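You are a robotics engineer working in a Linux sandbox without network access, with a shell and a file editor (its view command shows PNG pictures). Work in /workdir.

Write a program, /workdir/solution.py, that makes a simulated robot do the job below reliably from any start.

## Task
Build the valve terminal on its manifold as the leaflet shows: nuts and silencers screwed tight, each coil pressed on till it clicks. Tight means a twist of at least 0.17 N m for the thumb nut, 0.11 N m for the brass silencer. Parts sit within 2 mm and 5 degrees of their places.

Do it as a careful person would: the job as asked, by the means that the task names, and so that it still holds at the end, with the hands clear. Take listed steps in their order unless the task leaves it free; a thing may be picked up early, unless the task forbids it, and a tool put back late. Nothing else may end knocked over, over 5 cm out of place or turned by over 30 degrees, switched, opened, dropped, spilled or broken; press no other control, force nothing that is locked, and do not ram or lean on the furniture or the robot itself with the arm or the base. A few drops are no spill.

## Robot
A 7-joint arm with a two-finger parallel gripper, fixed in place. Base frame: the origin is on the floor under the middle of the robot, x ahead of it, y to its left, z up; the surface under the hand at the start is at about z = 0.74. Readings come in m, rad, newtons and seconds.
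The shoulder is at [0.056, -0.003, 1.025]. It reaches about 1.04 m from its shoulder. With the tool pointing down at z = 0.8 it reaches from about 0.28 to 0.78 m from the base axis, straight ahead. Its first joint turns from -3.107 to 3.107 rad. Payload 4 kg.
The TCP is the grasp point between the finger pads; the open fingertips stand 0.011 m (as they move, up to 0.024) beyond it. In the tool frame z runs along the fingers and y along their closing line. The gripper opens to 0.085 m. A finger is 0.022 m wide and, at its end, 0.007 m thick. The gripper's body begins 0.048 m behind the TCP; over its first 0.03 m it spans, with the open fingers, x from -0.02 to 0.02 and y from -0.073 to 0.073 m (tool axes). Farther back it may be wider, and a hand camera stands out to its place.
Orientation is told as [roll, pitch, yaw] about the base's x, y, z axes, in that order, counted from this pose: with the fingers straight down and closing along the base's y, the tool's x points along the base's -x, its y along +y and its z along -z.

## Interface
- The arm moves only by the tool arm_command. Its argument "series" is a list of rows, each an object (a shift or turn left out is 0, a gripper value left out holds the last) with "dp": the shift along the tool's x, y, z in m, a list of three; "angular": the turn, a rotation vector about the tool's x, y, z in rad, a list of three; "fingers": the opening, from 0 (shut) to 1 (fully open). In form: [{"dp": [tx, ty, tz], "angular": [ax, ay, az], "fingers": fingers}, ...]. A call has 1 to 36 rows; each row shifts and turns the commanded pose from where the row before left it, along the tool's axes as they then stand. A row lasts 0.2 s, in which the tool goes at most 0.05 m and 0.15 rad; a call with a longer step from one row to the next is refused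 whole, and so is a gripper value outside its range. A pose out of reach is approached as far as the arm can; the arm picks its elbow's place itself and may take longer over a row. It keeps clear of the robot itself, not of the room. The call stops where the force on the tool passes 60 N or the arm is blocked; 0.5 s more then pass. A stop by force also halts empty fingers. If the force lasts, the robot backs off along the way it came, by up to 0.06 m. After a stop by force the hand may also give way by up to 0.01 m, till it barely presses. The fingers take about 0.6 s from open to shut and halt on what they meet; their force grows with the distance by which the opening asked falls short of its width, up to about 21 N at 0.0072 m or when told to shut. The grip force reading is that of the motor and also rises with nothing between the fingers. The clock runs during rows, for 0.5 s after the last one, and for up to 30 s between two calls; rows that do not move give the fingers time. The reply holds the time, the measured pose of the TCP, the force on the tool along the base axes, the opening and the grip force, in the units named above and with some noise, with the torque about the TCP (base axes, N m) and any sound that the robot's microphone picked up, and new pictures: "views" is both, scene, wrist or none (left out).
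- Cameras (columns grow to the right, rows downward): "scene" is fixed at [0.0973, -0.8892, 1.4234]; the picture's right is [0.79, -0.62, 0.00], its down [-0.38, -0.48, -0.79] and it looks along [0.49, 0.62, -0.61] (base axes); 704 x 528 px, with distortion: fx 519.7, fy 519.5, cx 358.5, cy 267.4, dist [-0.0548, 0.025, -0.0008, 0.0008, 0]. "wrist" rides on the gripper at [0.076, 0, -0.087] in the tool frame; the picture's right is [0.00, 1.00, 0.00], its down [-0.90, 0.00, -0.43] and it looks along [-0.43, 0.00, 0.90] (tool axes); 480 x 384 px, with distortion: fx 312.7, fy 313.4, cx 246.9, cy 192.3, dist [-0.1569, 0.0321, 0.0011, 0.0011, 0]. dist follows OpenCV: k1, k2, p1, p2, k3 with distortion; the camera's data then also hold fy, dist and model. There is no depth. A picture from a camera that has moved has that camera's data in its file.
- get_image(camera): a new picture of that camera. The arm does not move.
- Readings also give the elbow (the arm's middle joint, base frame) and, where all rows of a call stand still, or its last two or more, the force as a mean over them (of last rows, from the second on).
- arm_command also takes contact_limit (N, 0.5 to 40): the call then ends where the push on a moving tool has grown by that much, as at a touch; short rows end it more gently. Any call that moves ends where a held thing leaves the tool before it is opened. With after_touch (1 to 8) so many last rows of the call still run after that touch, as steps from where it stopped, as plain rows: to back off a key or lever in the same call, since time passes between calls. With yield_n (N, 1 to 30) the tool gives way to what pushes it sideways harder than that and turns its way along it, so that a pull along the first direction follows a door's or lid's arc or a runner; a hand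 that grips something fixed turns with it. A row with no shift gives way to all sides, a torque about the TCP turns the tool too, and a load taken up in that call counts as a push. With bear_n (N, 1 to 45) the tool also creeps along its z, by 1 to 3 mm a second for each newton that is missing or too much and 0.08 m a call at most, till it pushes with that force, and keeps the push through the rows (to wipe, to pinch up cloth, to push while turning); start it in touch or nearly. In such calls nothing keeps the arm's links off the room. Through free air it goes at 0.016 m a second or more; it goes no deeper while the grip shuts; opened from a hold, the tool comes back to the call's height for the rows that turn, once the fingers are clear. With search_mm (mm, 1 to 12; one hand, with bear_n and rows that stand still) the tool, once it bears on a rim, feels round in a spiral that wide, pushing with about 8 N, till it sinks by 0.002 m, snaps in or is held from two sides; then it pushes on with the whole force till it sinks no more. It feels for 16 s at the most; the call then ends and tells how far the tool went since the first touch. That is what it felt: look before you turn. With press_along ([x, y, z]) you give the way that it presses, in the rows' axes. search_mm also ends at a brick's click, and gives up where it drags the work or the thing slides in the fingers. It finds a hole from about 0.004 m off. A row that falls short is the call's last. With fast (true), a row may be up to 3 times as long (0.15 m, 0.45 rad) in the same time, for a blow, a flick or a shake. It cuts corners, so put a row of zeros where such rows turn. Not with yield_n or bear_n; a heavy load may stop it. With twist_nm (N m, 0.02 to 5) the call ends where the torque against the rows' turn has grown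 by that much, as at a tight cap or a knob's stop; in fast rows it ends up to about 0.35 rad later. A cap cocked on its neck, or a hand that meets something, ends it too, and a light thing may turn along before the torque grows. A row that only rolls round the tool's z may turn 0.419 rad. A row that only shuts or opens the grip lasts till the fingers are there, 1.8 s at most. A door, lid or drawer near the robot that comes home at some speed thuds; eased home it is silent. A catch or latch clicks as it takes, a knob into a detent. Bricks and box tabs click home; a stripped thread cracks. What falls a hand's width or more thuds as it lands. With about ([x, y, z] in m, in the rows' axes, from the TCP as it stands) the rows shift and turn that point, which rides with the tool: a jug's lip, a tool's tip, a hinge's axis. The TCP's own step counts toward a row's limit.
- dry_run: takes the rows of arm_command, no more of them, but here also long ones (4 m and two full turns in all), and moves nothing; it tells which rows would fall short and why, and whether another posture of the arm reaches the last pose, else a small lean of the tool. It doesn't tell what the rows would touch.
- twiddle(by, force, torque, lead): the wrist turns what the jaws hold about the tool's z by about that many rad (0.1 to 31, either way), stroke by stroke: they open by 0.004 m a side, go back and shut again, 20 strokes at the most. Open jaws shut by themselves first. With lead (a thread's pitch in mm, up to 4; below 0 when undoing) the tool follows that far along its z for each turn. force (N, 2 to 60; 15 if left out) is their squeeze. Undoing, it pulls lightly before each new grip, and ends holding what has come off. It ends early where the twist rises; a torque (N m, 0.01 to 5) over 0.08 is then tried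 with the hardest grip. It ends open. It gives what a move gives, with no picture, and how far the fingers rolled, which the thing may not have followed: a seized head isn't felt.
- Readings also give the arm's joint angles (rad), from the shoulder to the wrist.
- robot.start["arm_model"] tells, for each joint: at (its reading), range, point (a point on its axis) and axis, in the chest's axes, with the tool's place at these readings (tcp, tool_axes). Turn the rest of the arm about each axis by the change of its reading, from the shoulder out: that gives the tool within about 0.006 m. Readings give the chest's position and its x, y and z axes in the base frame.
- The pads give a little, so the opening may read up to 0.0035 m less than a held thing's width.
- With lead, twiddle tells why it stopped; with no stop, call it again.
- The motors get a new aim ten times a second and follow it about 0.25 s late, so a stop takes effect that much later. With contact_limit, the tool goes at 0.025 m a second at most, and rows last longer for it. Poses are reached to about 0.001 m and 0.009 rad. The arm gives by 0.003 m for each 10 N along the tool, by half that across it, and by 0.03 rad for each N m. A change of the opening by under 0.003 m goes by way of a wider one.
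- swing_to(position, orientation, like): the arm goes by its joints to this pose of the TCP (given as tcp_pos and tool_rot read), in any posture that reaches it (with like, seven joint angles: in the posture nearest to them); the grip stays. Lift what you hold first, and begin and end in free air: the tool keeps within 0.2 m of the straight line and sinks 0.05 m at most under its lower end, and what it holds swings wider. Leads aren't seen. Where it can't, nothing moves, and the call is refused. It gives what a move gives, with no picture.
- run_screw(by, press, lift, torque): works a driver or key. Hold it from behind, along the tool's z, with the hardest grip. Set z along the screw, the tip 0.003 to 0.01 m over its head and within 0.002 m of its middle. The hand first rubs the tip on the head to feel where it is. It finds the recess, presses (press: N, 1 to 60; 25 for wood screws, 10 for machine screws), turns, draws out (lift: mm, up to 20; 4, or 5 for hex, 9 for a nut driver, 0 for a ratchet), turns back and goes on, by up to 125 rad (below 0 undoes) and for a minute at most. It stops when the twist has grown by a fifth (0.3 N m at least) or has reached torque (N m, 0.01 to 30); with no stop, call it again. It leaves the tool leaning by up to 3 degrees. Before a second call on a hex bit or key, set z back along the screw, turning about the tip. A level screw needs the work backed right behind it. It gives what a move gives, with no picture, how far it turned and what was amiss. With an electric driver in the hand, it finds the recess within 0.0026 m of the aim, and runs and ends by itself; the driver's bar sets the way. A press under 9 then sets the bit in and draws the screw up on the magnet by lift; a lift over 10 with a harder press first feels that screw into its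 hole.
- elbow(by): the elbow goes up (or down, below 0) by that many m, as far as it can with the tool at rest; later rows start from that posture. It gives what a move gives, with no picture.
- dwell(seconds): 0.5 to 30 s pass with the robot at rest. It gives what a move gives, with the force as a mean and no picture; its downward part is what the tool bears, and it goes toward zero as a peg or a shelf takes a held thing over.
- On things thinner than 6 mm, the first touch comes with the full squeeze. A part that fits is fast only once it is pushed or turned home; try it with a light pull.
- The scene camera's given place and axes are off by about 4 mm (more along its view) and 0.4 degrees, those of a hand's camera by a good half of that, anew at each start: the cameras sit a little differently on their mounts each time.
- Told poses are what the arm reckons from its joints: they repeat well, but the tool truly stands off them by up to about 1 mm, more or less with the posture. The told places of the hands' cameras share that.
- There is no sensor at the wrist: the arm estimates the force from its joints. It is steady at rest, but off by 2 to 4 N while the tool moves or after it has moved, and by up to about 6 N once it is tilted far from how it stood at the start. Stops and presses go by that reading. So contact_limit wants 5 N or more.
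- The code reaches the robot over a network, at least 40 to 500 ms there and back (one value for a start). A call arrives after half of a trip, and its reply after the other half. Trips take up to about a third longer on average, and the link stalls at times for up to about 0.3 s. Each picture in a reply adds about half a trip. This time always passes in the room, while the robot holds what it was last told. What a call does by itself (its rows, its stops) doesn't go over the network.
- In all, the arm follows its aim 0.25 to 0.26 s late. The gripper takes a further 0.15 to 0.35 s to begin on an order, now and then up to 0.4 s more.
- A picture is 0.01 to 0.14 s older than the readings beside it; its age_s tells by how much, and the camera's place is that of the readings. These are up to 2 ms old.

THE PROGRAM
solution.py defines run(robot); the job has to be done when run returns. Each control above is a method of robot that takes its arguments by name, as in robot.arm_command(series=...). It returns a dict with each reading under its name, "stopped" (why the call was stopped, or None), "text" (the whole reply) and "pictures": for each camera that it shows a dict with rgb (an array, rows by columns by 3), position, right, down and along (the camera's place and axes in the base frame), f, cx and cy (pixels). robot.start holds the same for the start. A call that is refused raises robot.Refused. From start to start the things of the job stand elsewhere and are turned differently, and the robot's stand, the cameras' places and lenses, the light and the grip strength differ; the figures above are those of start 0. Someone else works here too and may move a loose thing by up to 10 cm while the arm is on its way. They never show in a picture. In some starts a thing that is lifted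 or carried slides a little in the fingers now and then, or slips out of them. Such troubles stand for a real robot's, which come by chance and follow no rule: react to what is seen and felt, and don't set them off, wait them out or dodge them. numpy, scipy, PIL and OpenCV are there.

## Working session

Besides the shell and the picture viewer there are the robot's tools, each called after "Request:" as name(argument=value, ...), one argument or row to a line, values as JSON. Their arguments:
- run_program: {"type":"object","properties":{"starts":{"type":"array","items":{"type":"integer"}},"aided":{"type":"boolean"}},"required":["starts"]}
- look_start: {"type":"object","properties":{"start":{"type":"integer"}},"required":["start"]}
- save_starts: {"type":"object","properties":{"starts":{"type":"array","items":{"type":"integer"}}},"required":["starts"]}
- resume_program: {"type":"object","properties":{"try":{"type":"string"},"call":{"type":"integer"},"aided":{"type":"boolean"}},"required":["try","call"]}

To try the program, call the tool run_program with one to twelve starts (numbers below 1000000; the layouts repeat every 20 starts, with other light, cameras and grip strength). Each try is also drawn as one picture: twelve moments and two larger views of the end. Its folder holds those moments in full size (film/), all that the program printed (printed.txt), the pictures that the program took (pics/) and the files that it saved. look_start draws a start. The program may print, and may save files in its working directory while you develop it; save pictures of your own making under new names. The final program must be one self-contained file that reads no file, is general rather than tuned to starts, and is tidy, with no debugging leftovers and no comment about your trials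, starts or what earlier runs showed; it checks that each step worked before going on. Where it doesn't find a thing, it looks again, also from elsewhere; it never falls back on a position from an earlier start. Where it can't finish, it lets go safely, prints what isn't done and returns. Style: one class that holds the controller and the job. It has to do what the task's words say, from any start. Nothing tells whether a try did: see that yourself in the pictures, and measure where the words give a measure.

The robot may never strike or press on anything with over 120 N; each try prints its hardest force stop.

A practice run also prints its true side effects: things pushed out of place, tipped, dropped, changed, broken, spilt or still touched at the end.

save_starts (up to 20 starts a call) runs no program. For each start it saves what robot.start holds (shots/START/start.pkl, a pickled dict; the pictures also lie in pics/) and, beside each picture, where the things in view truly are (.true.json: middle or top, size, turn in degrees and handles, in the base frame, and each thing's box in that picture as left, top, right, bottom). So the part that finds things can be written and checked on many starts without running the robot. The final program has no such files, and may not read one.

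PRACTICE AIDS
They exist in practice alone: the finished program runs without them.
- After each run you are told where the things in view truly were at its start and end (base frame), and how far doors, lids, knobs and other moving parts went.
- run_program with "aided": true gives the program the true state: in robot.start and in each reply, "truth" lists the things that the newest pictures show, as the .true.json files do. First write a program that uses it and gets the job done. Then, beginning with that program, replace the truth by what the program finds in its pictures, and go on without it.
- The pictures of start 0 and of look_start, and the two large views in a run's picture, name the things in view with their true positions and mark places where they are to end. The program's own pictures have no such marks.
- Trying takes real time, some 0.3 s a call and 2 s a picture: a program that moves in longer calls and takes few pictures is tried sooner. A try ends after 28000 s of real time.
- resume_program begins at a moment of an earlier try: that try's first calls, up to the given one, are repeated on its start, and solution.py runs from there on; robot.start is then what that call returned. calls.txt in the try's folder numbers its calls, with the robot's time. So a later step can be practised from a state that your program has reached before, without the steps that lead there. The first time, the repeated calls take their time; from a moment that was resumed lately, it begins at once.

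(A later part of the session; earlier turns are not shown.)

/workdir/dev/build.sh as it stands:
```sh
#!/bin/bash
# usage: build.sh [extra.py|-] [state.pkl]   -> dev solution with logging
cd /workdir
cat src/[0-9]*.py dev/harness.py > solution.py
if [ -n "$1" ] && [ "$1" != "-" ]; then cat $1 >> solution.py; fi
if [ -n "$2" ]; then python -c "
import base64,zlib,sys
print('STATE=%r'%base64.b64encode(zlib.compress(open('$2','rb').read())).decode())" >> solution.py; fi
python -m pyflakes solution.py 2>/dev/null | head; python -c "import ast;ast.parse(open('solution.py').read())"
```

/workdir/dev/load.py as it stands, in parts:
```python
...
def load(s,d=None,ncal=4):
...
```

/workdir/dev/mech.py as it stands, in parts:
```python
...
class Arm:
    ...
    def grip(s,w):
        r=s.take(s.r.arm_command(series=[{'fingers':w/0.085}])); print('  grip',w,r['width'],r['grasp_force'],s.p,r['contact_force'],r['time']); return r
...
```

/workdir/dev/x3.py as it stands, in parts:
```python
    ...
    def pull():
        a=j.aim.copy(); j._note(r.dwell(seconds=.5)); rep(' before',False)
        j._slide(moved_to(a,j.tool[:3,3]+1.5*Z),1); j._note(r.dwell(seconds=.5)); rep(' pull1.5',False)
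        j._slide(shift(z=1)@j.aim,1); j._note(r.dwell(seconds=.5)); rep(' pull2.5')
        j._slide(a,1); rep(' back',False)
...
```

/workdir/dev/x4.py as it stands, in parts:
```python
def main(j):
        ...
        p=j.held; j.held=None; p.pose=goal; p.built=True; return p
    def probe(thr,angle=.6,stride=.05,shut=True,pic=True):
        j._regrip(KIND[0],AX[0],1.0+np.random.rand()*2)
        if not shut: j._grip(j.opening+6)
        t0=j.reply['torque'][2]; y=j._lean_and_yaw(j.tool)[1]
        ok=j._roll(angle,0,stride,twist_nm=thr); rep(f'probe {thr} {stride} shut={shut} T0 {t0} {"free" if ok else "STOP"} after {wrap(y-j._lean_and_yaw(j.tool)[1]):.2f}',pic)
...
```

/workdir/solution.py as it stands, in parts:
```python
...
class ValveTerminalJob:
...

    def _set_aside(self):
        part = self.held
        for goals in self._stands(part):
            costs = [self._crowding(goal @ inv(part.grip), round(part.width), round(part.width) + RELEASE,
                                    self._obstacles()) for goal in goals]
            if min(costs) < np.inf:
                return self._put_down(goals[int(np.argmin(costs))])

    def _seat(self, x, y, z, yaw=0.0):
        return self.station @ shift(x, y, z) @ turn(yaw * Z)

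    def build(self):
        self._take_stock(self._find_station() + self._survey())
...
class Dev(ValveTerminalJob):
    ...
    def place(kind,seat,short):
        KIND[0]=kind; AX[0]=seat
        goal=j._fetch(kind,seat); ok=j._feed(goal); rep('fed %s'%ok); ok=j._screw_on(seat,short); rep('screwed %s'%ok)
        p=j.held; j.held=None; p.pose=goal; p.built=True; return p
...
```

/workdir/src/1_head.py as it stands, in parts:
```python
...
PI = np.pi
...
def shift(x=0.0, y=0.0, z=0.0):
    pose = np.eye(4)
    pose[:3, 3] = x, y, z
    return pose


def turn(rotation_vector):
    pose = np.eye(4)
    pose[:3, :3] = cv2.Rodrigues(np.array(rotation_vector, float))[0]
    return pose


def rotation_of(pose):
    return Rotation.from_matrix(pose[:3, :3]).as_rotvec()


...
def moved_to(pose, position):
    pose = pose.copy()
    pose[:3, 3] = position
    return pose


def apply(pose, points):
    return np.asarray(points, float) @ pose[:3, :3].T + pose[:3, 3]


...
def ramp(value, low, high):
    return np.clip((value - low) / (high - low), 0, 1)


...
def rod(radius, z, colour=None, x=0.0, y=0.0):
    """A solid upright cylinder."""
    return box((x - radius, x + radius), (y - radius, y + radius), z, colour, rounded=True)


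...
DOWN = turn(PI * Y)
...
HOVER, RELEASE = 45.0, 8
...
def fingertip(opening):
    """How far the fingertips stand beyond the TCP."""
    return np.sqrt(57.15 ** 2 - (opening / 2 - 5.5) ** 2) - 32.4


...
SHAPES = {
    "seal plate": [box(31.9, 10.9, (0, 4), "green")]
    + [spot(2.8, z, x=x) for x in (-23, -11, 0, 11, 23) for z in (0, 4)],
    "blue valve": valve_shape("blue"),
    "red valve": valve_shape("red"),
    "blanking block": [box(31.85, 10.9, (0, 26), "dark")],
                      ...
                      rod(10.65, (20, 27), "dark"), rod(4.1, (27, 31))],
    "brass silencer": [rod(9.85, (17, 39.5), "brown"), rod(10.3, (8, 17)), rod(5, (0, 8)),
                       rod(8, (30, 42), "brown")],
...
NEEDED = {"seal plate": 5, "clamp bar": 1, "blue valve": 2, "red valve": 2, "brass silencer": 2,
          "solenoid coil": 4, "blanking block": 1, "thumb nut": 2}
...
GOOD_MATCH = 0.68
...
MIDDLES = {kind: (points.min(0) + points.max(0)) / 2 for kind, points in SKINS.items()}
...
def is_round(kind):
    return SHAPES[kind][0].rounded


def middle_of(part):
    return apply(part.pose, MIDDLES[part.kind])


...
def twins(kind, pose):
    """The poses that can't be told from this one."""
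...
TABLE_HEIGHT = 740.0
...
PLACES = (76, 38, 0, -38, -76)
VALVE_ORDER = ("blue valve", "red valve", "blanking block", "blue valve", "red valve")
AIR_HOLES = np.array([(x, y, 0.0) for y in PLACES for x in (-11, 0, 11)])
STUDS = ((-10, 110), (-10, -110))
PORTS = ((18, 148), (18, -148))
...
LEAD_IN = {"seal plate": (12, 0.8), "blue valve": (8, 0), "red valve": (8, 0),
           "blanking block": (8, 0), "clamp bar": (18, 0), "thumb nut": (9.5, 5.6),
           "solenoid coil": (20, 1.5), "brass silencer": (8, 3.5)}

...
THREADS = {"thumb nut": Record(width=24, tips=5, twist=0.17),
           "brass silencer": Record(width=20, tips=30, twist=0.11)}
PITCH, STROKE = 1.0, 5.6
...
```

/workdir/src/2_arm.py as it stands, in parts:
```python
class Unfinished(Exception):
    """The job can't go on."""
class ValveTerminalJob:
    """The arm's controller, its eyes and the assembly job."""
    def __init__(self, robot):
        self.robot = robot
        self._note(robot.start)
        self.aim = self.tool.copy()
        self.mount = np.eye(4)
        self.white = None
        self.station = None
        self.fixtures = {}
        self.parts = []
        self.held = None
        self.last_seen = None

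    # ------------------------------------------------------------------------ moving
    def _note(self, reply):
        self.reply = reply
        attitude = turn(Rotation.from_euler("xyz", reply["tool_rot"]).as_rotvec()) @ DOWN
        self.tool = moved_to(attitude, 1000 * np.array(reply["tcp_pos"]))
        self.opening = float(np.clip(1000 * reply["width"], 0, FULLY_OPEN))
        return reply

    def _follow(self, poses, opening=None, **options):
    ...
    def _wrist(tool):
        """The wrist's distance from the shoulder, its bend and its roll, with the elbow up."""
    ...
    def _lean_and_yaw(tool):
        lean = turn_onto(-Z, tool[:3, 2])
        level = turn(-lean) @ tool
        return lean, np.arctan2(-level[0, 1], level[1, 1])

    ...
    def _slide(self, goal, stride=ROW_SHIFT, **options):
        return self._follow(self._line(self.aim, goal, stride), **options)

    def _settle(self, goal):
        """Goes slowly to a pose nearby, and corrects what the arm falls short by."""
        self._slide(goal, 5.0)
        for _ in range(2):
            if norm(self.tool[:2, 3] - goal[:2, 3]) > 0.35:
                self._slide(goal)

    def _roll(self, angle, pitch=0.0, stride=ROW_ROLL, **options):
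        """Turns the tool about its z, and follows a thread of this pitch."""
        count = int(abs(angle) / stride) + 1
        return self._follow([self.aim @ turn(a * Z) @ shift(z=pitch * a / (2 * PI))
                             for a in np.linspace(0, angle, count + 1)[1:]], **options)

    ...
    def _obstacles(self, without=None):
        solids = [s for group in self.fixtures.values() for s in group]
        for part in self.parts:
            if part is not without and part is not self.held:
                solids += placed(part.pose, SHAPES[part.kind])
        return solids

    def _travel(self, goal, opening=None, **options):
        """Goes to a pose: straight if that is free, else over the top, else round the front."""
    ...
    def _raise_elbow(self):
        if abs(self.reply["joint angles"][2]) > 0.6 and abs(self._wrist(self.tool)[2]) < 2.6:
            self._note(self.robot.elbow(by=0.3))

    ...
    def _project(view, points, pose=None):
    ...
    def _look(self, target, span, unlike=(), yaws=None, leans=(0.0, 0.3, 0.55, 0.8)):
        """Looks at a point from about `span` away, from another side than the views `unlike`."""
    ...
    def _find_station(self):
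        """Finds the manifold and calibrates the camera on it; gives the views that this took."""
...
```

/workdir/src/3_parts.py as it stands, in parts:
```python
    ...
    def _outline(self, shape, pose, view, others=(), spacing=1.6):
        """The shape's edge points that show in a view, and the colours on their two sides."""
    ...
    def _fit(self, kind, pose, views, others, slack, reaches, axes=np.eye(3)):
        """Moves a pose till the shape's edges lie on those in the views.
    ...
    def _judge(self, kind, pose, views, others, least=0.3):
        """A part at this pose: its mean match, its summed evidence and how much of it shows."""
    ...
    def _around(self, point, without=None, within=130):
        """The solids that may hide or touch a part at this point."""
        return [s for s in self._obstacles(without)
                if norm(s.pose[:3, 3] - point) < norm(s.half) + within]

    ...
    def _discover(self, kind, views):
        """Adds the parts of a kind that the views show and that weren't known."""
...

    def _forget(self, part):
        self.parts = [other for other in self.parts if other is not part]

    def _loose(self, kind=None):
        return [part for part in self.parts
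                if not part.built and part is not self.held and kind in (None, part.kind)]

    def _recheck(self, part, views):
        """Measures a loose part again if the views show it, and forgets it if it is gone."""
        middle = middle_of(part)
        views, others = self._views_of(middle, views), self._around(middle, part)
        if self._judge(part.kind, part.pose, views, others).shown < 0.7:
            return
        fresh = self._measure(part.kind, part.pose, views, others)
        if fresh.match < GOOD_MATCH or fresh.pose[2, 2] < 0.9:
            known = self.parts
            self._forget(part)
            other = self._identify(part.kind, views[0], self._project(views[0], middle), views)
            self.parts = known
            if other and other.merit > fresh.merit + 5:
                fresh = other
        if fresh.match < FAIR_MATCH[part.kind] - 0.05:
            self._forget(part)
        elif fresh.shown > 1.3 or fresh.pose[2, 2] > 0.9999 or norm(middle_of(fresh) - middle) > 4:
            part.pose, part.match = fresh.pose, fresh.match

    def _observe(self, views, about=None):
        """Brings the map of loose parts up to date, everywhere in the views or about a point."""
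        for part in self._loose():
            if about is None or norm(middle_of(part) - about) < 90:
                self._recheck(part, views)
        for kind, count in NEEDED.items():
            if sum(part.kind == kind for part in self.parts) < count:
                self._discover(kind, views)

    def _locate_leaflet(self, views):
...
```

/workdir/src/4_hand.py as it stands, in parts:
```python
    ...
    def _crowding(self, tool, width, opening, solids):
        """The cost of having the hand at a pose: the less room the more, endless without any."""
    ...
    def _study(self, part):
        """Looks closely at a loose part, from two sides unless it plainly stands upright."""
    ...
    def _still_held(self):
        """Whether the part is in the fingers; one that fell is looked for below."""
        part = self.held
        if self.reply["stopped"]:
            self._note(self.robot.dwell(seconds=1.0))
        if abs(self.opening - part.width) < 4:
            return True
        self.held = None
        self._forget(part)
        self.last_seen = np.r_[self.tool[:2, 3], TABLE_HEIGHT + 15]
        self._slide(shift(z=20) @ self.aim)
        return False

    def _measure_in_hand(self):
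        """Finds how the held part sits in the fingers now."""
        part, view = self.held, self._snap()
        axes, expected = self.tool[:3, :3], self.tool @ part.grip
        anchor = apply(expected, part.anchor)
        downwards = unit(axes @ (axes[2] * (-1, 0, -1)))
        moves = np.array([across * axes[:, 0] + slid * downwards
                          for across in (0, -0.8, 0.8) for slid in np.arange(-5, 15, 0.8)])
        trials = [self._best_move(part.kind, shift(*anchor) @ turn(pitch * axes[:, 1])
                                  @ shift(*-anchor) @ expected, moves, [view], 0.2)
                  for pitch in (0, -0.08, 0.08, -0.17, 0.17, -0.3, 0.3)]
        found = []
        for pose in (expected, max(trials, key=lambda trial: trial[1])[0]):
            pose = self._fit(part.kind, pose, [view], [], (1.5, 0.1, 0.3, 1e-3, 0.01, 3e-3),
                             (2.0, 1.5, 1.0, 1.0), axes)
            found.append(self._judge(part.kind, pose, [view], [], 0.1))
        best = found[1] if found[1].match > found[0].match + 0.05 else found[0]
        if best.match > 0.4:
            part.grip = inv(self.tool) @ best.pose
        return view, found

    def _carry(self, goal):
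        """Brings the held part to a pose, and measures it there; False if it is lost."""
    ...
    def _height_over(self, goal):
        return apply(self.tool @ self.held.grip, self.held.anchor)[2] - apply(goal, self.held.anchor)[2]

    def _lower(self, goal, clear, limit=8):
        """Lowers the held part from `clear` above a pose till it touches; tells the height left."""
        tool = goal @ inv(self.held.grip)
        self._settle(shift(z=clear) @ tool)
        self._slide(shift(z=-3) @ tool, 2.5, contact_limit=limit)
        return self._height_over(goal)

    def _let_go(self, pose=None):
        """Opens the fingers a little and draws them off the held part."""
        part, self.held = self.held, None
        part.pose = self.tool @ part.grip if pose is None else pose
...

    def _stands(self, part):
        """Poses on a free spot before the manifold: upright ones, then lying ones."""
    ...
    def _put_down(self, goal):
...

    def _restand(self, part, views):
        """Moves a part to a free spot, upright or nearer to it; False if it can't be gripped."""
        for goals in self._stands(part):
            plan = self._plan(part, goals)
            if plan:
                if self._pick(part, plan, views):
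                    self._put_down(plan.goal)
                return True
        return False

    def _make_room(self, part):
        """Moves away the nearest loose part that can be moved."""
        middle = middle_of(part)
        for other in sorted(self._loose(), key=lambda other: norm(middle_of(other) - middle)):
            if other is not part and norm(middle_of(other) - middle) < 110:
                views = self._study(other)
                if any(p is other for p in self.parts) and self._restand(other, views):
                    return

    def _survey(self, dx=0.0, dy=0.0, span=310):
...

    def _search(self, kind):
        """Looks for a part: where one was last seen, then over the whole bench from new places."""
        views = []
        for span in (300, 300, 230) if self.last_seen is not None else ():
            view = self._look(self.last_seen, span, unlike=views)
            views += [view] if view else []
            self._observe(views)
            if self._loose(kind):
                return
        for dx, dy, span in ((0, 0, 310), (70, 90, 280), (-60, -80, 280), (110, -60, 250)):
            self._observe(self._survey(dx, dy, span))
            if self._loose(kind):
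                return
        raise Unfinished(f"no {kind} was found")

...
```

```bash
cd /workdir && cut -c1-170 runs/015_start0/printed.txt | sed 's/ F \[/ F[/; s/shut=True //' | head -130
```

```text
[3 380] plan thumb nut [ 497. -553.  757.] tilt 0.0 m0.84 final c0.8 w24/42 a[ 0.  0. 10.] p0
[10 390] pick True true[-0.1  0.2 28.6] t0 w23.6 [-0.4  0.   0.7]
[13 394]   hand 0.66[0.2 0.1 0. ] 0.67[-0.8  1.4 -0. ] true[ 0.6  0.4 -0.2] t0
[17 399]   lower -0.0 xy [-0.2  0.2] [-0.5, -0.2, 2.1] True
[19 400] fed True yaw 150.1 Tz 0.04 F[-0.4, -0.1, 1.7] w23.6 [(0.827, -68.0)]
[53 486] screwed True yaw 3.2 Tz -0.03 F[-2.7, 0.4, 1.2] w24.0 [(0.821, -179.0)]
[59 497] plan thumb nut [ 755. -573.  749.] tilt 0.0 m0.88 final None
[59 497] plan thumb nut [ 755. -573.  749.] tilt 0.0 m0.88 stage c5.4 w24/42 a[-4.  0. 17.] p45
[66 510] pick True true[ 0.5  1.4 27.6] t0 w24.0 [ 0.4  0.  -0. ]
[69 519]   hand 0.36[0.5 0.  0. ] 0.35[-0.3  1.   0. ] true[-0.8  0.2  0.7] t0
[73 524]   lower -1.1 xy [ 0.1 -0.5] [0.8, -0.1, 4.9] False
[79 532] plan thumb nut [412.  69. 749.] tilt 0.0 m0.86 final c0.5 w24/42 a[ 0.  0. 10.] p0
[86 544] pick True true[-0.4  0.6 28.6] t0 w24.0 [0.3 0.  0. ]
[89 547]   hand 0.77[-0.6  0.   0.1] 0.78[-1.   0.6  0. ] true[ 0.2  0.8 -0.3] t0
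[93 552]   lower 0.9 xy [-0.4  0.3] [-0.6, 0.6, -0.1] True
[95 554] fed True yaw 164.7 Tz 0.1 F[-0.4, 0.4, -0.5] w24.0 [(0.827, -110.0)]
[129 636] screwed True yaw 20.5 Tz -0.14 F[-1.9, -0.7, 1.8] w23.2 [(0.821, 96.0)]
[135 649] probe 0.15 0.1 T0 -0.16 free after 2.00 yaw 132.2 Tz -0.06 F[0.0, -0.3, 0.6] w24.0 [(0.821, -19.0)]
[141 659] probe 0.15 0.1 T0 -0.14 free after 2.00 yaw 132.4 Tz -0.05 F[0.5, 1.0, 0.5] w24.0 [(0.821, -133.0)]
[147 668] probe 0.15 0.1 T0 -0.01 STOP after 0.57 yaw -143.8 Tz -0.16 F[0.6, 0.6, -0.5] w23.2 [(0.821, -160.0)]
[153 677] slip 2 0.1 yaw 113.6 Tz 0.0 F[-1.4, -0.3, -0.2] w23.6 [(0.821, -176.0)]
[159 686] slip 3 0.4 yaw 84.5 Tz -0.15 F[-2.6, 0.9, 1.1] w23.6 [(0.821, -176.0)]
[165 700] slip 3 0.1 yaw 85.0 Tz 0.03 F[-1.3, -0.7, 0.4] w23.6 [(0.821, -178.0)]
[175 719] probe 0.15 0.1 T0 -0.11 STOP after 1.94 yaw 116.4 Tz 0.14 F[0.3, 1.1, 0.2] w23.2 [(0.821, 71.0)]
[181 727] probe 0.15 0.1 T0 0.11 STOP after 0.45 yaw -171.0 Tz 0.05 F[-0.3, -0.4, -0.9] w23.2 [(0.821, 54.0)]
[187 737] probe 0.15 0.1 T0 0.15 free after 2.00 yaw 74.9 Tz 0.09 F[-0.4, 0.2, 0.0] w24.0 [(0.821, -43.0)]
[193 745] probe 0.15 0.1 T0 0.02 STOP after 0.02 yaw -150.3 Tz -0.1 F[-1.2, 0.0, 1.0] w23.2 [(0.821, -44.0)]
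[199 754] slip 2 0.1 yaw 91.7 Tz 0.13 F[-0.5, 0.6, -0.1] w23.2 [(0.821, -46.0)]
[205 763] slip 3 0.4 yaw 62.4 Tz -0.01 F[-1.8, -0.8, 0.9] w23.6 [(0.821, -47.0)]
[211 776] slip 3 0.1 yaw 62.9 Tz -0.06 F[0.2, 0.8, -0.4] w23.6 [(0.821, -49.0)]
[216 784] probe 0.15 0.05 T0 0.04 STOP after 0.04 yaw -164.3 Tz -0.01 F[0.4, 1.1, 0.4] w24.0 
[222 789] probe 0.15 0.15 T0 0.06 STOP after 0.02 yaw -126.5 Tz -0.03 F[-0.5, -0.3, 1.4] w23.2 [(0.821, -49.0)]
[227 796] probe 0.18 0.05 T0 -0.14 free after 0.60 yaw -169.6 Tz -0.01 F[0.2, 0.1, 0.1] w24.0 
[233 801] probe 0.18 0.15 T0 -0.06 STOP after 0.06 yaw -158.7 Tz 0.03 F[0.9, 0.6, 0.8] w23.6 [(0.821, -49.0)]
[238 808] probe 0.21 0.05 T0 -0.04 STOP after 0.24 yaw -157.5 Tz -0.11 F[0.4, -0.3, 0.3] w23.2 
[244 814] probe 0.21 0.15 T0 -0.11 free after 0.60 yaw 152.6 Tz -0.02 F[-0.7, 0.3, -0.3] w23.6 [(0.821, -50.0)]
[249 823] probe 0.24 0.05 T0 -0.13 free after 0.60 yaw -179.2 Tz 0.03 F[-0.6, -0.1, 0.0] w23.6 
[255 830] probe 0.24 0.15 T0 0.12 free after 0.60 yaw 161.5 Tz 0.02 F[-0.8, -0.6, -0.3] w24.0 [(0.821, -51.0)]
[260 838] probe 0.28 0.05 T0 -0.19 free after 0.60 yaw 179.4 Tz -0.14 F[0.3, 0.6, 0.3] w23.6 
[266 845] probe 0.28 0.15 T0 -0.02 free after 0.60 yaw -171.1 Tz -0.08 F[1.1, 0.2, -1.1] w24.0 [(0.821, -52.0)]
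[271 853] probe 0.33 0.05 T0 -0.1 free after 0.60 yaw 155.3 Tz 0.05 F[-0.5, -0.2, 0.0] w24.0 
[277 859] probe 0.33 0.15 T0 -0.1 free after 0.60 yaw 149.1 Tz 0.06 F[-1.2, 0.3, 1.1] w23.6 [(0.821, -52.0)]
[283 869] probe 0.08 0.05 shut=False T0 0.02 free after 0.60 yaw 148.4 Tz 0.1 F[-0.3, -0.3, -0.2] w30.0 
[289 877] probe 0.08 0.05 shut=False T0 -0.1 free after 0.60 yaw 164.1 Tz -0.05 F[-0.4, -0.1, -0.8] w29.6 
[295 886] probe 0.11 0.05 shut=False T0 -0.06 free after 0.60 yaw 167.4 Tz -0.06 F[-0.8, 0.2, -0.4] w29.6 
[301 894] probe 0.11 0.05 shut=False T0 -0.02 free after 0.60 yaw 144.7 Tz -0.04 F[-0.3, 0.3, 1.1] w29.6 
[307 903] probe 0.11 0.05 shut=False T0 -0.04 free after 0.60 yaw 176.0 Tz -0.01 F[-1.1, -0.1, 0.9] w30.0 
     ! 312 twiddle ['fingers rolled: 0.035', 'strokes: 2', 'stopped: the twist at the wrist rose to the torque asked for']
[313 919] twiddle 0.17 yaw 171.4 Tz -0.09 F[-0.3, -0.5, 0.3] w36.8 [(0.821, -52.0)]
     ! 318 twiddle ['fingers rolled: 0.035', 'strokes: 2', 'stopped: the twist at the wrist rose to the torque asked for']
[319 936] twiddle 0.2 yaw 170.5 Tz 0.0 F[-0.1, 0.2, 0.6] w35.6 [(0.821, -52.0)]
     ! 324 twiddle ['fingers rolled: 2.007', 'strokes: 4']
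[325 969] twiddle 0.23 yaw 115.3 Tz -0.07 F[-1.8, 1.0, 0.7] w35.6 [(0.821, -54.0)]
[335 984] probe 0.18 0.05 T0 -0.06 free after 0.60 yaw -158.2 Tz -0.21 F[0.0, 0.1, 0.3] w23.6 [(0.821, -177.0)]
[341 996] slip 3 0.1 yaw 85.1 Tz -0.01 F[-0.4, 0.5, 0.0] w23.6 [(0.821, -177.0)]
[343 999] CHECK nuts
[347 1005] plan brass silencer [ 332. -401.  761.] tilt 0.0 m0.91 final c0.0 w20/38 a[-0.  0. 28.] p0
     ! 355 arm_command ['stopped in row 1: the held thing left the tool; the commanded pose is now the measured one']
[355 1015] LOST [ 332. -402.  819.] 0.0
[355 1015] pick False true[-0.6  0.6  0.6] t0 w0.0 False
[358 1019] plan brass silencer [ 661. -555.  769.] tilt 0.0 m0.90 final None
[358 1019] plan brass silencer [ 661. -555.  769.] tilt 0.0 m0.90 stage c1.2 w20/38 a[-0.  0. 28.] p30
[365 1032] pick True true[-0.1  0.3 27.6] t1 w20.0 [0.1 0.  0.6]
[370 1044]   hand 0.56[-1.4 -0.4  0. ] 0.58[-0.4 -1.8  0. ] true[-0.6  0.6 -0.7] t1
[374 1049]   lower 0.5 xy [0.6 0.6] [-1.2, 0.0, 1.0] True
[380 1057] plan brass silencer [412.  71. 761.] tilt 0.0 m0.95 final c0.0 w20/38 a[-0.  0. 28.] p0
[387 1067] pick True true[-0.5  0.7 28.6] t0 w20.0 [-0.2  0.  -0.4]
[390 1070]   hand 0.68[ 0.6 -0.2  0.8] 0.67[-1.   1.9  4.8] 
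[392 1074]   lower 1.2 xy [0.2 0.5] [-2.8, 1.8, 6.5] False
[393 1074] fed True yaw -165.2 Tz -0.11 F[-2.8, 1.8, 6.5] w20.0 []
[412 1117] screwed True yaw 55.0 Tz -0.07 F[-2.0, -0.8, 0.3] w19.6 [(0.788, -139.0)]
[418 1128] probe 0.11 0.1 T0 0.0 free after 2.00 yaw 146.5 Tz -0.21 F[0.4, -0.6, -0.4] w20.0 []
[424 1135] probe 0.11 0.1 T0 -0.07 STOP after 0.51 yaw -159.8 Tz 0.05 F[-0.2, 0.4, 0.1] w19.6 []
[430 1142] probe 0.11 0.1 T0 -0.02 STOP after 0.31 yaw -146.2 Tz 0.17 F[-0.4, 0.6, 0.5] w20.0 []
[436 1151] slip 2 0.1 yaw 118.0 Tz 0.14 F[-0.6, -0.5, 0.5] w20.0 []
[442 1161] slip 3 0.4 yaw 89.4 Tz -0.05 F[-1.1, 1.4, 1.0] w19.6 [(0.788, 37.0)]
[448 1176] slip 3 0.1 yaw 90.0 Tz 0.04 F[0.3, 1.8, -0.3] w19.6 [(0.788, 37.0)]
[453 1186] probe 0.12 0.05 T0 -0.13 free after 0.60 yaw -149.6 Tz -0.06 F[-0.5, 0.6, 1.2] w20.0 
[459 1192] probe 0.12 0.15 T0 -0.09 STOP after 0.26 yaw -115.7 Tz -0.05 F[-0.4, 1.3, 0.2] w20.0 [(0.788, 37.0)]
[464 1198] probe 0.15 0.05 T0 0.02 STOP after 0.17 yaw -124.7 Tz -0.12 F[-0.7, -0.2, 0.1] w20.0 
[470 1203] probe 0.15 0.15 T0 -0.17 free after 0.60 yaw -175.9 Tz -0.02 F[-0.9, -0.4, 0.6] w19.6 []
[475 1212] probe 0.18 0.05 T0 0.04 free after 0.60 yaw -151.3 Tz -0.03 F[-0.4, -0.1, 0.4] w19.6 
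[481 1218] probe 0.18 0.15 T0 -0.02 free after 0.59 yaw 174.4 Tz -0.03 F[-0.9, 0.0, 0.5] w20.0 []
[486 1229] probe 0.21 0.05 T0 -0.01 free after 0.59 yaw -139.4 Tz 0.11 F[-1.2, 0.4, -0.4] w20.0 
[492 1236] probe 0.21 0.15 T0 0.14 free after 0.59 yaw -138.3 Tz 0.05 F[-0.8, -0.4, 1.4] w20.0 []
[497 1243] probe 0.24 0.05 T0 0.05 free after 0.60 yaw -140.1 Tz -0.02 F[-0.3, -0.1, -0.1] w20.0 
[503 1249] probe 0.24 0.15 T0 -0.14 free after 0.60 yaw -143.9 Tz 0.01 F[-1.2, -0.5, 0.9] w20.0 []
     ! 508 twiddle ['fingers rolled: 0.017', 'strokes: 2', 'stopped: the twist at the wrist rose to the torque asked for']
[509 1265] twiddle 0.11 yaw -158.3 Tz -0.18 F[-2.0, 0.8, -0.3] w29.6 []
     ! 514 twiddle ['fingers rolled: 0.035', 'strokes: 2', 'stopped: the twist at the wrist rose to the torque asked for']
[515 1282] twiddle 0.14 yaw -158.7 Tz -0.05 F[-0.7, 0.1, 0.2] w29.6 []
[517 1285] CHECK done
[517 1285] END
                                                                                                                                                                          
```

```bash
cd /workdir
ls runs/014_start0/pics | tail -4; ls start0/pics; python - <<'EOF'
import cv2,glob
f=sorted(glob.glob('/workdir/runs/014_start0/pics/*wrist.png'))
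a=cv2.imread(f[-1]); b=cv2.imread('/workdir/runs/014_start0/tiles0.png'); print(b.shape)
import numpy as np
a=cv2.resize(a,None,fx=2,fy=2,interpolation=cv2.INTER_CUBIC)
cv2.imwrite('/workdir/pics/m.png',a)
EOF
```

```text
898_wrist.json
898_wrist.png
901_wrist.json
901_wrist.png
000_scene.json
000_scene.png
000_wrist.json
000_wrist.png
(400, 1600, 3)
```

View /workdir/runs/015_start0/film.png

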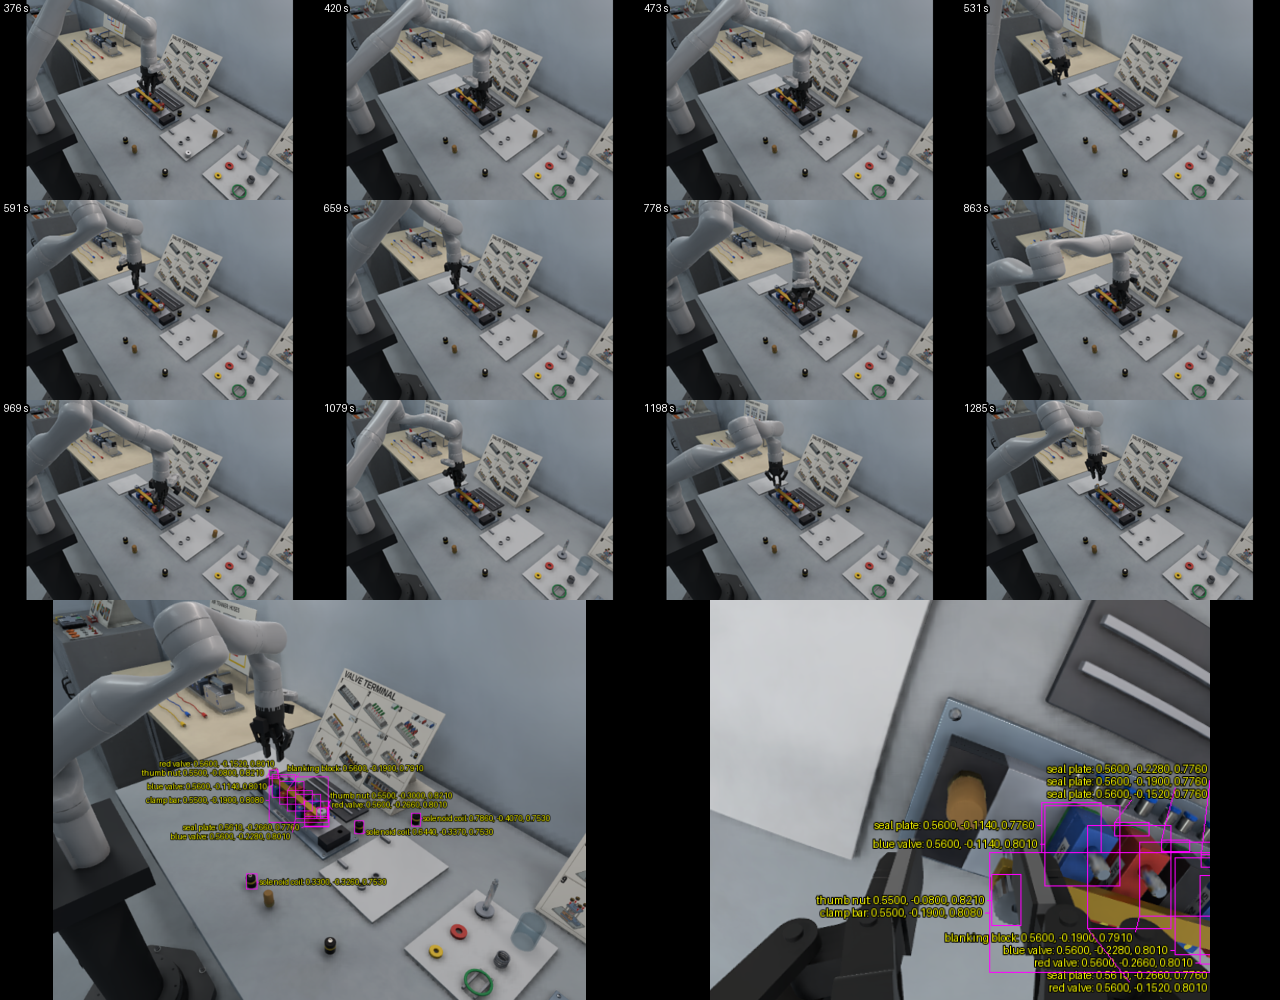

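```bash
cd /workdir && cat > src/5_job.py <<'EOF'

    # ------------------------------------------------------------------------ fitting parts

    def _feed(self, seat, fasten):
        """Feeds the held part onto its pins, stud or port; False if it doesn't go on."""
        meets, rests = LEAD_IN[self.held.kind]
        for _ in range(3):
            if not self._carry(shift(z=meets + 14) @ seat):
                return False
            self.clicked = False
            height = self._lower(shift(z=rests) @ seat, meets - rests + 3)
            if height > 2.2 and self._still_held():
                self._note(self.robot.arm_command(series=[{}] * 3, bear_n=9, search_mm=3,
                                                  press_along=(-self.tool[2, :3]).tolist()))
                self.aim = self.tool.copy()
                height = self._height_over(seat) - rests
            if not self._still_held():
                return False
            if height < 2.2 and (not fasten or fasten()):
                return True
            self._slide(shift(z=meets + 14 - rests - height) @ self.aim, 6.0)
            if not self._still_held():
                return False
        return False

    def _is_seated(self, part):
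        """Whether pictures show a part where it was set."""
        middle, views = middle_of(part), [self._snap()]
        others = self._around(middle, part)
        for attempt in range(2):
            pose = self._fit(part.kind, part.pose, views, others, (2, 2, 0.3, 0.005, 0.005, 0.05),
                             (2.5, 1.5, 1))
            found = self._judge(part.kind, pose, views, others)
            if found.match > 0.45 and norm(middle_of(found) - middle) < 2.5:
                return True
            if attempt == 0:
                view = self._look(middle, 205, unlike=views)
                views += [view] if view else []
        return False

    def _place(self, kind, seat, fasten=None):
        """Brings a part of this kind onto a seat, made fast by `fasten`; it is still held."""
        for _ in range(6):
            goal = self._fetch(kind, seat)
            if self._feed(goal, fasten):
                return goal
            if self.held:
                self._set_aside()
        raise Unfinished(f"no {kind} would go onto its seat")

    def _lay(self, kind, seat):
        """Lays a part that only rests on its pins or studs."""
        for _ in range(4):
            part = self._let_go(self._place(kind, seat))
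            if self._is_seated(part):
                part.built = True
                return
            self._lose(part)
        raise Unfinished(f"the {kind} doesn't stay on its seat")

    def _holds_fast(self):
        """Whether the held part resists a light pull."""
        rest = self.tool[:3, 3].copy()
        self._slide(moved_to(self.aim, rest + 2.5 * Z), 1.0)
        fast = self.tool[2, 3] - rest[2] < 0.8 and self.reply["contact_force"][2] < -2.5
        self._slide(moved_to(self.aim, rest), 1.0)
        return fast

    def _press_home(self):
        """Presses the held coil on till it clicks."""
        for limit in (8, 11, 14):
            if not self.clicked:
                self._slide(shift(z=-5) @ self.aim, 1.0, contact_limit=limit)
        return self.clicked or self._holds_fast()

    def _press_on(self, seat):
        coil = self._let_go(self._place("solenoid coil", seat, self._press_home))
        coil.built = True
        self._confirm(coil)

    def _start_thread(self):
        """Turns the held part till it has caught its thread, and notes how far it has to go."""
        part, start = self.held, self.tool[2, 3]
        for _ in range(2):
            self._roll(self._wrist(self.aim)[2] + STROKE / 2, PITCH)
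            if self._holds_fast():
                part.to_go = LEAD_IN[part.kind][1] - (start - self.tool[2, 3])
                return True
            self._roll(-STROKE)
        return False

    def _turning_pose(self, part, yaw):
        thread = THREADS[part.kind]
        return moved_to(turn(yaw * Z) @ DOWN,
                        part.pose[:3, 3] + (thread.tips + fingertip(thread.width)) * Z)

    def _regrip(self, part, stroke):
        """Opens, winds the wrist back for a stroke and takes a threaded part again."""
        width = THREADS[part.kind].width
        self._grip(width + 6)
        self._roll(self._wrist(self.aim)[2] - stroke / 2)
        self._slide(self._turning_pose(part, self._lean_and_yaw(self.aim)[1]))
        self._grip(0)
        if abs(self.opening - width) > 3:
            raise Unfinished(f"the {part.kind} isn't on its thread any more")

    def _screw_on(self, kind, seat):
        """Screws a part on till it is just clear of its seat."""
        goal = self._place(kind, seat, self._start_thread)
        part = self.held
        part.pose, part.built = goal, True
        angle = 2 * PI * (part.to_go - 0.5) / PITCH
        strokes = int(angle / STROKE) + 1
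        for _ in range(strokes):
            self._regrip(part, angle / strokes)
            self._roll(angle / strokes, PITCH)
        return self._let_go(goal)

    def _tighten(self, part, strokes=2):
        """Turns a part with the hardest grip till the fingers slip, and measures its twist."""
        thread = THREADS[part.kind]
        tool = self._turning_pose(part, np.arctan2(part.pose[1, 3], part.pose[0, 3]) + PI)
        self._travel(tool @ shift(z=-HOVER), thread.width + 8)
        self._raise_elbow()
        self._settle(tool @ shift(z=-HOVER + 10))
        self._slide(tool, 4.0, contact_limit=8)
        for _ in range(4):
            for _ in range(strokes):
                self._regrip(part, STROKE)
                self._roll(STROKE, PITCH / 2, 0.2)
            self._regrip(part, 2.0)
            reply = self.robot.twiddle(by=1.0, force=60, torque=1.1 * thread.twist, lead=PITCH)
            self._note(reply)
            self.aim = self.tool.copy()
            if "rose to the torque" in reply["text"]:
                break
            strokes = 1
        else:
            self.doubts.append(f"a {part.kind} slips in the fingers before it bears its twist")
        self._grip(thread.width + RELEASE)
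        self._slide(self.aim @ shift(z=-HOVER), 12.0)
        self._confirm(part)

    def _confirm(self, part):
        if not self._is_seated(part):
            self.doubts.append(f"a {part.kind} is fast, but doesn't show squarely on its seat")

    # ------------------------------------------------------------------------ the job

    def _seat(self, x, y, z, yaw=0.0):
        return self.station @ shift(x, y, z) @ turn(yaw * Z)

    def _find_things(self):
        self._take_stock(self._find_station() + self._survey())

    def _lay_seals(self):
        for y in PLACES:
            self._lay("seal plate", self._seat(0, y, 0))

    def _lay_valves(self):
        for y, kind in zip(PLACES, VALVE_ORDER):
            self._lay(kind, self._seat(0, y, 4))

    def _lay_bar(self):
        self._lay("clamp bar", self._seat(-10, 0, 30, PI / 2))

    def _screw_nuts(self):
        """Both nuts are run down before either is tightened, as one alone would tip the bar."""
        first, second = (self._screw_on("thumb nut", self._seat(x, y, 38)) for x, y in STUDS)
        self._tighten(second)
        self._tighten(first)
        self._tighten(second, strokes=1)

    def _press_coils(self):
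        for y, kind in zip(PLACES, VALVE_ORDER):
            if "valve" in kind:
                self._press_on(self._seat(19, y, 30))

    def _screw_silencers(self):
        for x, y in PORTS:
            self._tighten(self._screw_on("brass silencer", self._seat(x, y, -7)))

    def _withdraw(self):
        """Sets down what the hand holds, and takes the hand up and away from the work."""
        if self.held and not self.held.built:
            self._set_aside()
        if self.held:
            self._let_go()
        bearing = np.arctan2(self.tool[1, 3], self.tool[0, 3])
        self._travel(turn(bearing * Z) @ shift(380, 0, TABLE_HEIGHT + 250) @ turn(PI * Z) @ DOWN)

    def work(self):
        steps = [("finding the manifold and the parts", self._find_things),
                 ("the seal plates", self._lay_seals),
                 ("the valves and the blanking block", self._lay_valves),
                 ("the clamp bar", self._lay_bar),
                 ("the thumb nuts", self._screw_nuts),
                 ("the solenoid coils", self._press_coils),
                 ("the brass silencers", self._screw_silencers)]
        try:
            while steps:
                steps[0][1]()
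                del steps[0]
        except (Unfinished, self.robot.Refused) as trouble:
            print(f"Stopped: {trouble}. Not done: {', '.join(name for name, _ in steps)}.")
        try:
            self._withdraw()
        except self.robot.Refused as trouble:
            print(f"The hand couldn't be taken clear: {trouble}")
        for doubt in self.doubts:
            print(f"Not confirmed: {doubt}.")
        if not steps and not self.doubts:
            print("The valve terminal is built.")


def run(robot):
    ValveTerminalJob(robot).work()
EOF
python - <<'EOF'
def sub(f,a,b):
    s=open(f).read(); assert s.count(a)==1,(f,a,s.count(a)); open(f,'w').write(s.replace(a,b))
H,A,P,D='src/1_head.py','src/2_arm.py','src/3_parts.py','src/4_hand.py'
sub(H,'rod(10.3, (8, 17)), rod(5, (0, 8))','rod(10.3, (7.5, 17)), rod(5, (0, 7.5))')
sub(H,'"brass silencer": (8, 3.5)','"brass silencer": (7, 3.3)')
sub(H,'tips=30, twist=0.11','tips=29, twist=0.11')
sub(H,'STUDS = ((-10, 110), (-10, -110))','STUDS = ((-10, -110), (-10, 110))')
sub(A,'''        self.robot = robot
        self._note(robot.start)
''','''        self.robot = robot
        self.clicked = False
        self._note(robot.start)
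''')
sub(A,'''        self.last_seen = None
''','''        self.doubts = []
''')
sub(A,'''        return reply
''','''        self.clicked |= any(line.startswith("heard") and ("snap" in line or "click" in line)
                            for line in reply["text"].splitlines())
        return reply
''')
sub(P,'''        for kind, count in NEEDED.items():
            if sum(part.kind == kind for part in self.parts) < count:
                self._discover(kind, views)
''','''        for kind in NEEDED:
            if self._missing(kind):
                self._discover(kind, views)
''')
sub(P,'''    def _recheck(self''','''    def _missing(self, kind):
        return sum(part.kind == kind for part in self.parts) < NEEDED[kind]

    def _recheck(self''')
sub(P,'norm(middle_of(part) - about) < 90','norm(middle_of(part) - about) < 125')
sub(D,'''        """Whether the part is in the fingers; one that fell is looked for below."""
        part = self.held
        if self.reply["stopped"]:
            self._note(self.robot.dwell(seconds=1.0))
        if abs(self.opening - part.width) < 4:
            return True
        self.held = None
        self._forget(part)
        self.last_seen = np.r_[self.tool[:2, 3], TABLE_HEIGHT + 15]
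        self._slide(shift(z=20) @ self.aim)
        return False
''','''        """Whether a part is in the fingers; one that fell is looked for below."""
        part = self.held
        if part and self.reply["stopped"]:
            self._note(self.robot.dwell(seconds=1.0))
        if part and abs(self.opening - part.width) > 4:
            self.held = None
            part.pose = moved_to(part.pose, np.r_[self.tool[:2, 3], TABLE_HEIGHT])
            self._slide(shift(z=30) @ self.aim)
            self._lose(part)
        return self.held is not None

    def _lose(self, part):
        """Forgets where a part was thought to be, and looks for it about that place."""
        self._forget(part)
        self._search_near(part.kind, middle_of(part))
''')
sub(D,'''        self._slide(shift(z=-3) @ tool, 2.5, contact_limit=limit)
        return self._height_over(goal)
''','''        for depth in (3, 7, 11):
            touched = not self._slide(shift(z=-depth) @ tool, 2.5, contact_limit=limit)
            if touched or self._height_over(goal) > 1.2 - depth:
                break
        return self._height_over(goal)
''')
s=open(D).read()
i=s.index('    def _search(self, kind):')
s=s[:i]+'''    def _search_near(self, kind, point):
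        """Looks from several sides for a part that has gone missing about a point."""
        views = []
        for span in (270, 270, 340, 220):
            if self._missing(kind):
                view = self._look(point, span, unlike=views)
                views += [view] if view else []
                self._discover(kind, views)

    def _search_bench(self, kind):
        """Looks for a part over the whole bench, from new places each time."""
        for dx, dy, span in ((0, 0, 310), (70, 90, 280), (-60, -80, 280), (110, -60, 250)):
            self._observe(self._survey(dx, dy, span))
            if self._loose(kind):
                return
        raise Unfinished(f"no {kind} was found")

    def _choose(self, kind, seat):
        """The loose part to take next: one on the manifold first, else a plain and near one."""
        def cost(part):
            x, y, _ = apply(inv(self.station), middle_of(part))
            return (part.tries + 3 * ramp(part.match, GOOD_MATCH, 0.5) - part.pose[2, 2]
                    + norm(middle_of(part) - seat[:3, 3]) / 1000 - 5 * (abs(x) < 65 and abs(y) < 185))

        if not self._loose(kind):
            self._search_bench(kind)
        return min(self._loose(kind), key=cost)

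    def _fetch(self, kind, seat):
        """Takes a part of this kind in a grip fit for the seat; gives the pose that it goes to."""
        for _ in range(14):
            part = self._choose(kind, seat)
            part.tries += 0.4
            views = self._study(part)
            if self._is_known(part):
                plan = self._plan(part, twins(kind, seat), final=True)
                if plan and self._pick(part, plan, views):
                    return plan.goal
                if not plan and not self._restand(part, views):
                    part.tries += 1
                    self._make_room(part)
            if not self._is_known(part):
                self._search_near(kind, middle_of(part))
        raise Unfinished(f"no {kind} could be picked up")
'''
s=s.replace('if any(p is other for p in self.parts) and self._restand','if self._is_known(other) and self._restand')
s=s.replace('''    def _restand(self''','''    def _set_aside(self):
        """Puts the held part down on a free spot, in the grip that it has."""
        part, solids = self.held, self._obstacles()
        width = round(part.width)
        for goals in self._stands(part):
            costs = [self._crowding(goal @ inv(part.grip), width, width + RELEASE, solids)
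                     for goal in goals]
            if min(costs) < np.inf:
                self._put_down(goals[int(np.argmin(costs))])
                return

    def _restand(self''')
open(D,'w').write(s)
sub(P,'''    def _forget(self''','''    def _is_known(self, part):
        return any(other is part for other in self.parts)

    def _forget(self''')
EOF
cat > dev/harness.py <<'EOF'


import pickle, base64, zlib, traceback, time as _time
STATE = None
class Proxy:
    def __init__(s, r): s.r = r; s.n = 0; s.start = r.start; s.Refused = r.Refused; s.truth = []
    def __getattr__(s, k):
        f = getattr(s.r, k)
        def g(**a):
            s.n += 1; r = f(**a)
            if r.get('truth'): s.truth = r['truth']
            extra = [l[:90] for l in r['text'].split('\n') if l and not l.startswith(('time','tcp_pos','tool_rot','contact_force','width','grasp_force','joint','elbow','chest','torque','mean force','truth','picture','age'))]
            if k != 'get_image' and extra and not (k == 'elbow' or 'changed by as much' in extra[0] and len(extra) == 1): print('     !', s.n, k, extra)
            return r
        return g
def deg(p): return round(float(np.degrees(np.arccos(np.clip(p[2, 2], -1, 1)))), 1)
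class Dev(ValveTerminalJob):
    def __init__(s, robot):
        s.tiles = []; s.saved = []; s.events = []; s.quiet = 0; s.fits = []
        super().__init__(robot)
    def say(s, *a): print(f'[{s.robot.n} {s.reply["time"]:.0f}]', *a)
    def event(s, *a): s.say(*a); s.events.append(f'{s.robot.n} ' + ' '.join(map(str, a)))
    def true(s, kind, c):
        T = [t for t in s.robot.truth if t['name'] == kind]
        if not T: return ''
        t = min(T, key=lambda t: norm(np.array(t['centre']) * 1000 - c)); e = np.array(t['centre']) * 1000 - c
        return f'true{e.round(1)} t{t["tilt"]}' if norm(e) < 30 else ''
    def tile(s, v, kind, pose, text, size=200):
        c = apply(pose, MIDDLES[kind]); u = s._project(v, c); h = 313 * (26 if is_round(kind) else 45 if kind != 'clamp bar' else 110) / norm(c - v.pose[:3, 3]); k = size / 2 / h
        im = cv2.warpAffine(v.rgb, np.array([[k, 0, size / 2 - k * u[0]], [0, k, size / 2 - k * u[1]]]), (size, size), flags=cv2.INTER_CUBIC)
        for q in s._project(v, s._outline(SHAPES[kind], pose, v, v.hand).points): cv2.circle(im, tuple(np.int32(((q - u) * k + size / 2).round())), 0, (255, 0, 255), -1)
        cv2.putText(im, f'{s.robot.n} {text}', (2, 11), 0, .4, (255, 255, 0)); s.tiles.append(im)
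    def _snap(s):
        s.view = super()._snap(); v = s.view
        s.saved.append(dict(n=s.robot.n, tool=s.tool, told=v.told, opening=s.opening, k=len(s.saved) + 1, truth=s.robot.truth, held=s.held and (s.held.kind, s.held.grip, s.held.anchor),
                            parts=[dict(kind=p.kind, pose=p.pose, match=p.match, built=p.built) for p in s.parts]))
        return v
    def _take_stock(s, *a):
        super()._take_stock(*a); s.say('stock', [(p.kind[:5], round(float(p.match), 2), deg(p.pose)) for p in s.parts if p.match < .7 or deg(p.pose) > 0], len(s.parts)); s.check('stock')
        if len(s.parts) != 19: s.event('STOCK', len(s.parts))
    def _plan(s, part, goals, final=False):
        p = super()._plan(part, goals, final)
        s.say('plan', part.kind, middle_of(part).round(), 'tilt', deg(part.pose), f'm{part.match:.2f}', 'final' if final else 'stage', p and f'c{p.cost:.1f} w{p.grip.width}/{p.opening} a{p.grip.anchor.round()} p{180-deg(p.grip.pose):.0f}')
        return p
    def _pick(s, part, plan, views):
        s.picking = part; ok = super()._pick(part, plan, views)
        s.say('pick', ok, f'w{s.opening:.1f}', ok and (part.grip @ plan.grip.pose)[:3, 3].round(1))
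        if not ok: s.event('NOPICK', part.kind)
        return ok
    def _stays(s, part, views):
        ok = super()._stays(part, views)
        if getattr(s, 'picking', None) is part: s.tile(s.view, part.kind, part.pose, 'pick'); s.picking = None; s.say('  hover', ok, s.true(part.kind, middle_of(part)))
        return ok
    def _grip(s, w):
        z = s.reply['contact_force'][2], bool(s.reply['stopped']); super()._grip(w)
        if w == 0 and not s.held and not s.quiet: s.say('  shut', f'w{s.opening:.1f} g{s.reply["grasp_force"]} tip{s.tool[2, 3] - fingertip(s.opening):.1f}', z, s.reply['contact_force'])
    def _measure_in_hand(s):
        part = s.held; g = part.grip; r = super()._measure_in_hand()
        d = lambda pose: np.r_[apply(inv(s.tool) @ pose, part.anchor) - apply(g, part.anchor), np.degrees(rotation_of(inv(s.tool) @ pose @ inv(g)))].round(1)
        s.say('  hand', f'{s._judge(part.kind, s.tool @ part.grip, [s.view], [], .1).match:.2f}', d(s.tool @ part.grip)[[0, 2, 4]], s.true(part.kind, apply(s.tool @ part.grip, MIDDLES[part.kind])))
        s.tile(s.view, part.kind, s.tool @ part.grip, 'hand')
    def _lower(s, goal, *a):
        h = super()._lower(goal, *a); s.say('  lower', round(h, 1), 'xy', (s.tool @ s.held.grip - goal)[:2, 3].round(1), s.reply['contact_force'], bool(s.reply['stopped']))
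        if h > 2.2: s.event('HIGH', s.held.kind, round(h, 1))
        return h
    def _is_seated(s, part):
        ok = super()._is_seated(part); s.tile(s.view, part.kind, part.pose, 'seat'); m = middle_of(part); others = s._around(m, part)
        pose = s._fit(part.kind, part.pose, [s.view], others, (2, 2, 0.3, 0.005, 0.005, 0.05), (2.5, 1.5, 1)); f = s._judge(part.kind, pose, [s.view], others)
        s.say('seated', ok, round(float(f.match), 2), (middle_of(f) - m).round(1), s.true(part.kind, m))
        if not ok: s.event('UNSEATED', part.kind)
        return ok
    def _lose(s, part):
        s.event('LOST', part.kind, apply(inv(s.station), s.tool[:3, 3]).round()); super()._lose(part)
    def _search_near(s, kind, point):
        if not s._missing(kind): return
        known = list(s.parts); super()._search_near(kind, point)
        new = [p for p in s.parts if not any(p is q for q in known)]
        s.event('NEAR', kind, [(apply(inv(s.station), middle_of(p)).round().tolist(), deg(p.pose), round(float(p.match), 2), s.true(p.kind, middle_of(p))) for p in new])
        for p in new: s.tile(s.view, p.kind, p.pose, 'found')
    def _search_bench(s, kind):
        s.event('SEARCH', kind); return super()._search_bench(kind)
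    def _make_room(s, part):
        s.event('ROOM', part.kind); return super()._make_room(part)
    def _holds_fast(s):
        ok = super()._holds_fast()
        if not ok: s.event('NOTFAST', s.held.kind)
        return ok
    def _start_thread(s):
        ok = super()._start_thread(); s.say('  thread', ok, ok and round(s.held.to_go, 2)); return ok
    def _press_home(s):
        if not s.clicked: s.event('NOCLICK')
        return super()._press_home()
    def _tighten(s, part, *a, **k):
        s.quiet = 1; n = s.robot.n; super()._tighten(part, *a, **k); s.quiet = 0; s.check('tight')
    def _confirm(s, part):
        super()._confirm(part)
        if part.kind == 'solenoid coil': s.check('coil')
    def _done(s, kind, seat):
        for p in s.parts:
            if p.built and p.kind == kind and norm(p.pose[:3, 3] - seat[:3, 3]) < 12: return p
    def _lay(s, kind, seat):
        if not s._done(kind, seat): super()._lay(kind, seat); s.check(kind)
    def _press_on(s, seat):
        if not s._done('solenoid coil', seat): super()._press_on(seat)
    def _screw_on(s, kind, seat):
        p = s._done(kind, seat)
        if not p: p = super()._screw_on(kind, seat); s.check(kind)
        return p
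    def _screw_nuts(s):
        if not any(p.built and p.kind == 'solenoid coil' for p in s.parts): super()._screw_nuts()
    def check(s, name):
        s.say('CHECK', name)
        keep = {k: getattr(s, k) for k in ('mount', 'white', 'station', 'fixtures', 'parts')}
        pickle.dump(keep, open(f'state{s.robot.n}.pkl', 'wb'))
    def _find_things(s):
        if STATE: vars(s).update(pickle.loads(zlib.decompress(base64.b64decode(STATE))))
        else: super()._find_things()
    def finish(s):
        for k in range(0, len(s.tiles), 40):
            T = s.tiles[k:k + 40]; T += [0 * T[0]] * (-len(T) % 8)
            cv2.imwrite(f'tiles{k // 40}.png', np.vstack([np.hstack(T[i:i + 8]) for i in range(0, len(T), 8)])[..., ::-1])
        pickle.dump(dict(snaps=s.saved, **{k: getattr(s, k) for k in ('mount', 'white', 'station', 'fixtures')}), open('snaps.pkl', 'wb'))
def run(robot):
    np.set_printoptions(precision=2, suppress=True, linewidth=200)
    j = Dev(Proxy(robot))
    try: main(j)
    except BaseException: traceback.print_exc(file=__import__('sys').stdout); j.events.append('CRASH')
    j.finish(); j.say('END', f'cpu {_time.process_time():.0f}'); print(' ' * 1600); print('; '.join(j.events)[-700:], j.doubts, sum(p.built for p in j.parts))
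def main(j):
    j.work()
EOF
python - <<'EOF'
def sub(f,a,b):
    s=open(f).read(); assert s.count(a)==1,(f,a,s.count(a)); open(f,'w').write(s.replace(a,b))
sub('/workdir/src/4_hand.py','''            part.grip = inv(self.tool) @ best.pose
        return view, found
''','''            part.grip = inv(self.tool) @ best.pose
''')
EOF
dev/build.sh; python -c "
import pickle;d=pickle.load(open('/workdir/shots/0/start.pkl','rb'));print(d.keys(), repr(d['text'])[:200])"; python -m pyflakes solution.py
```

```text
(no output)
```

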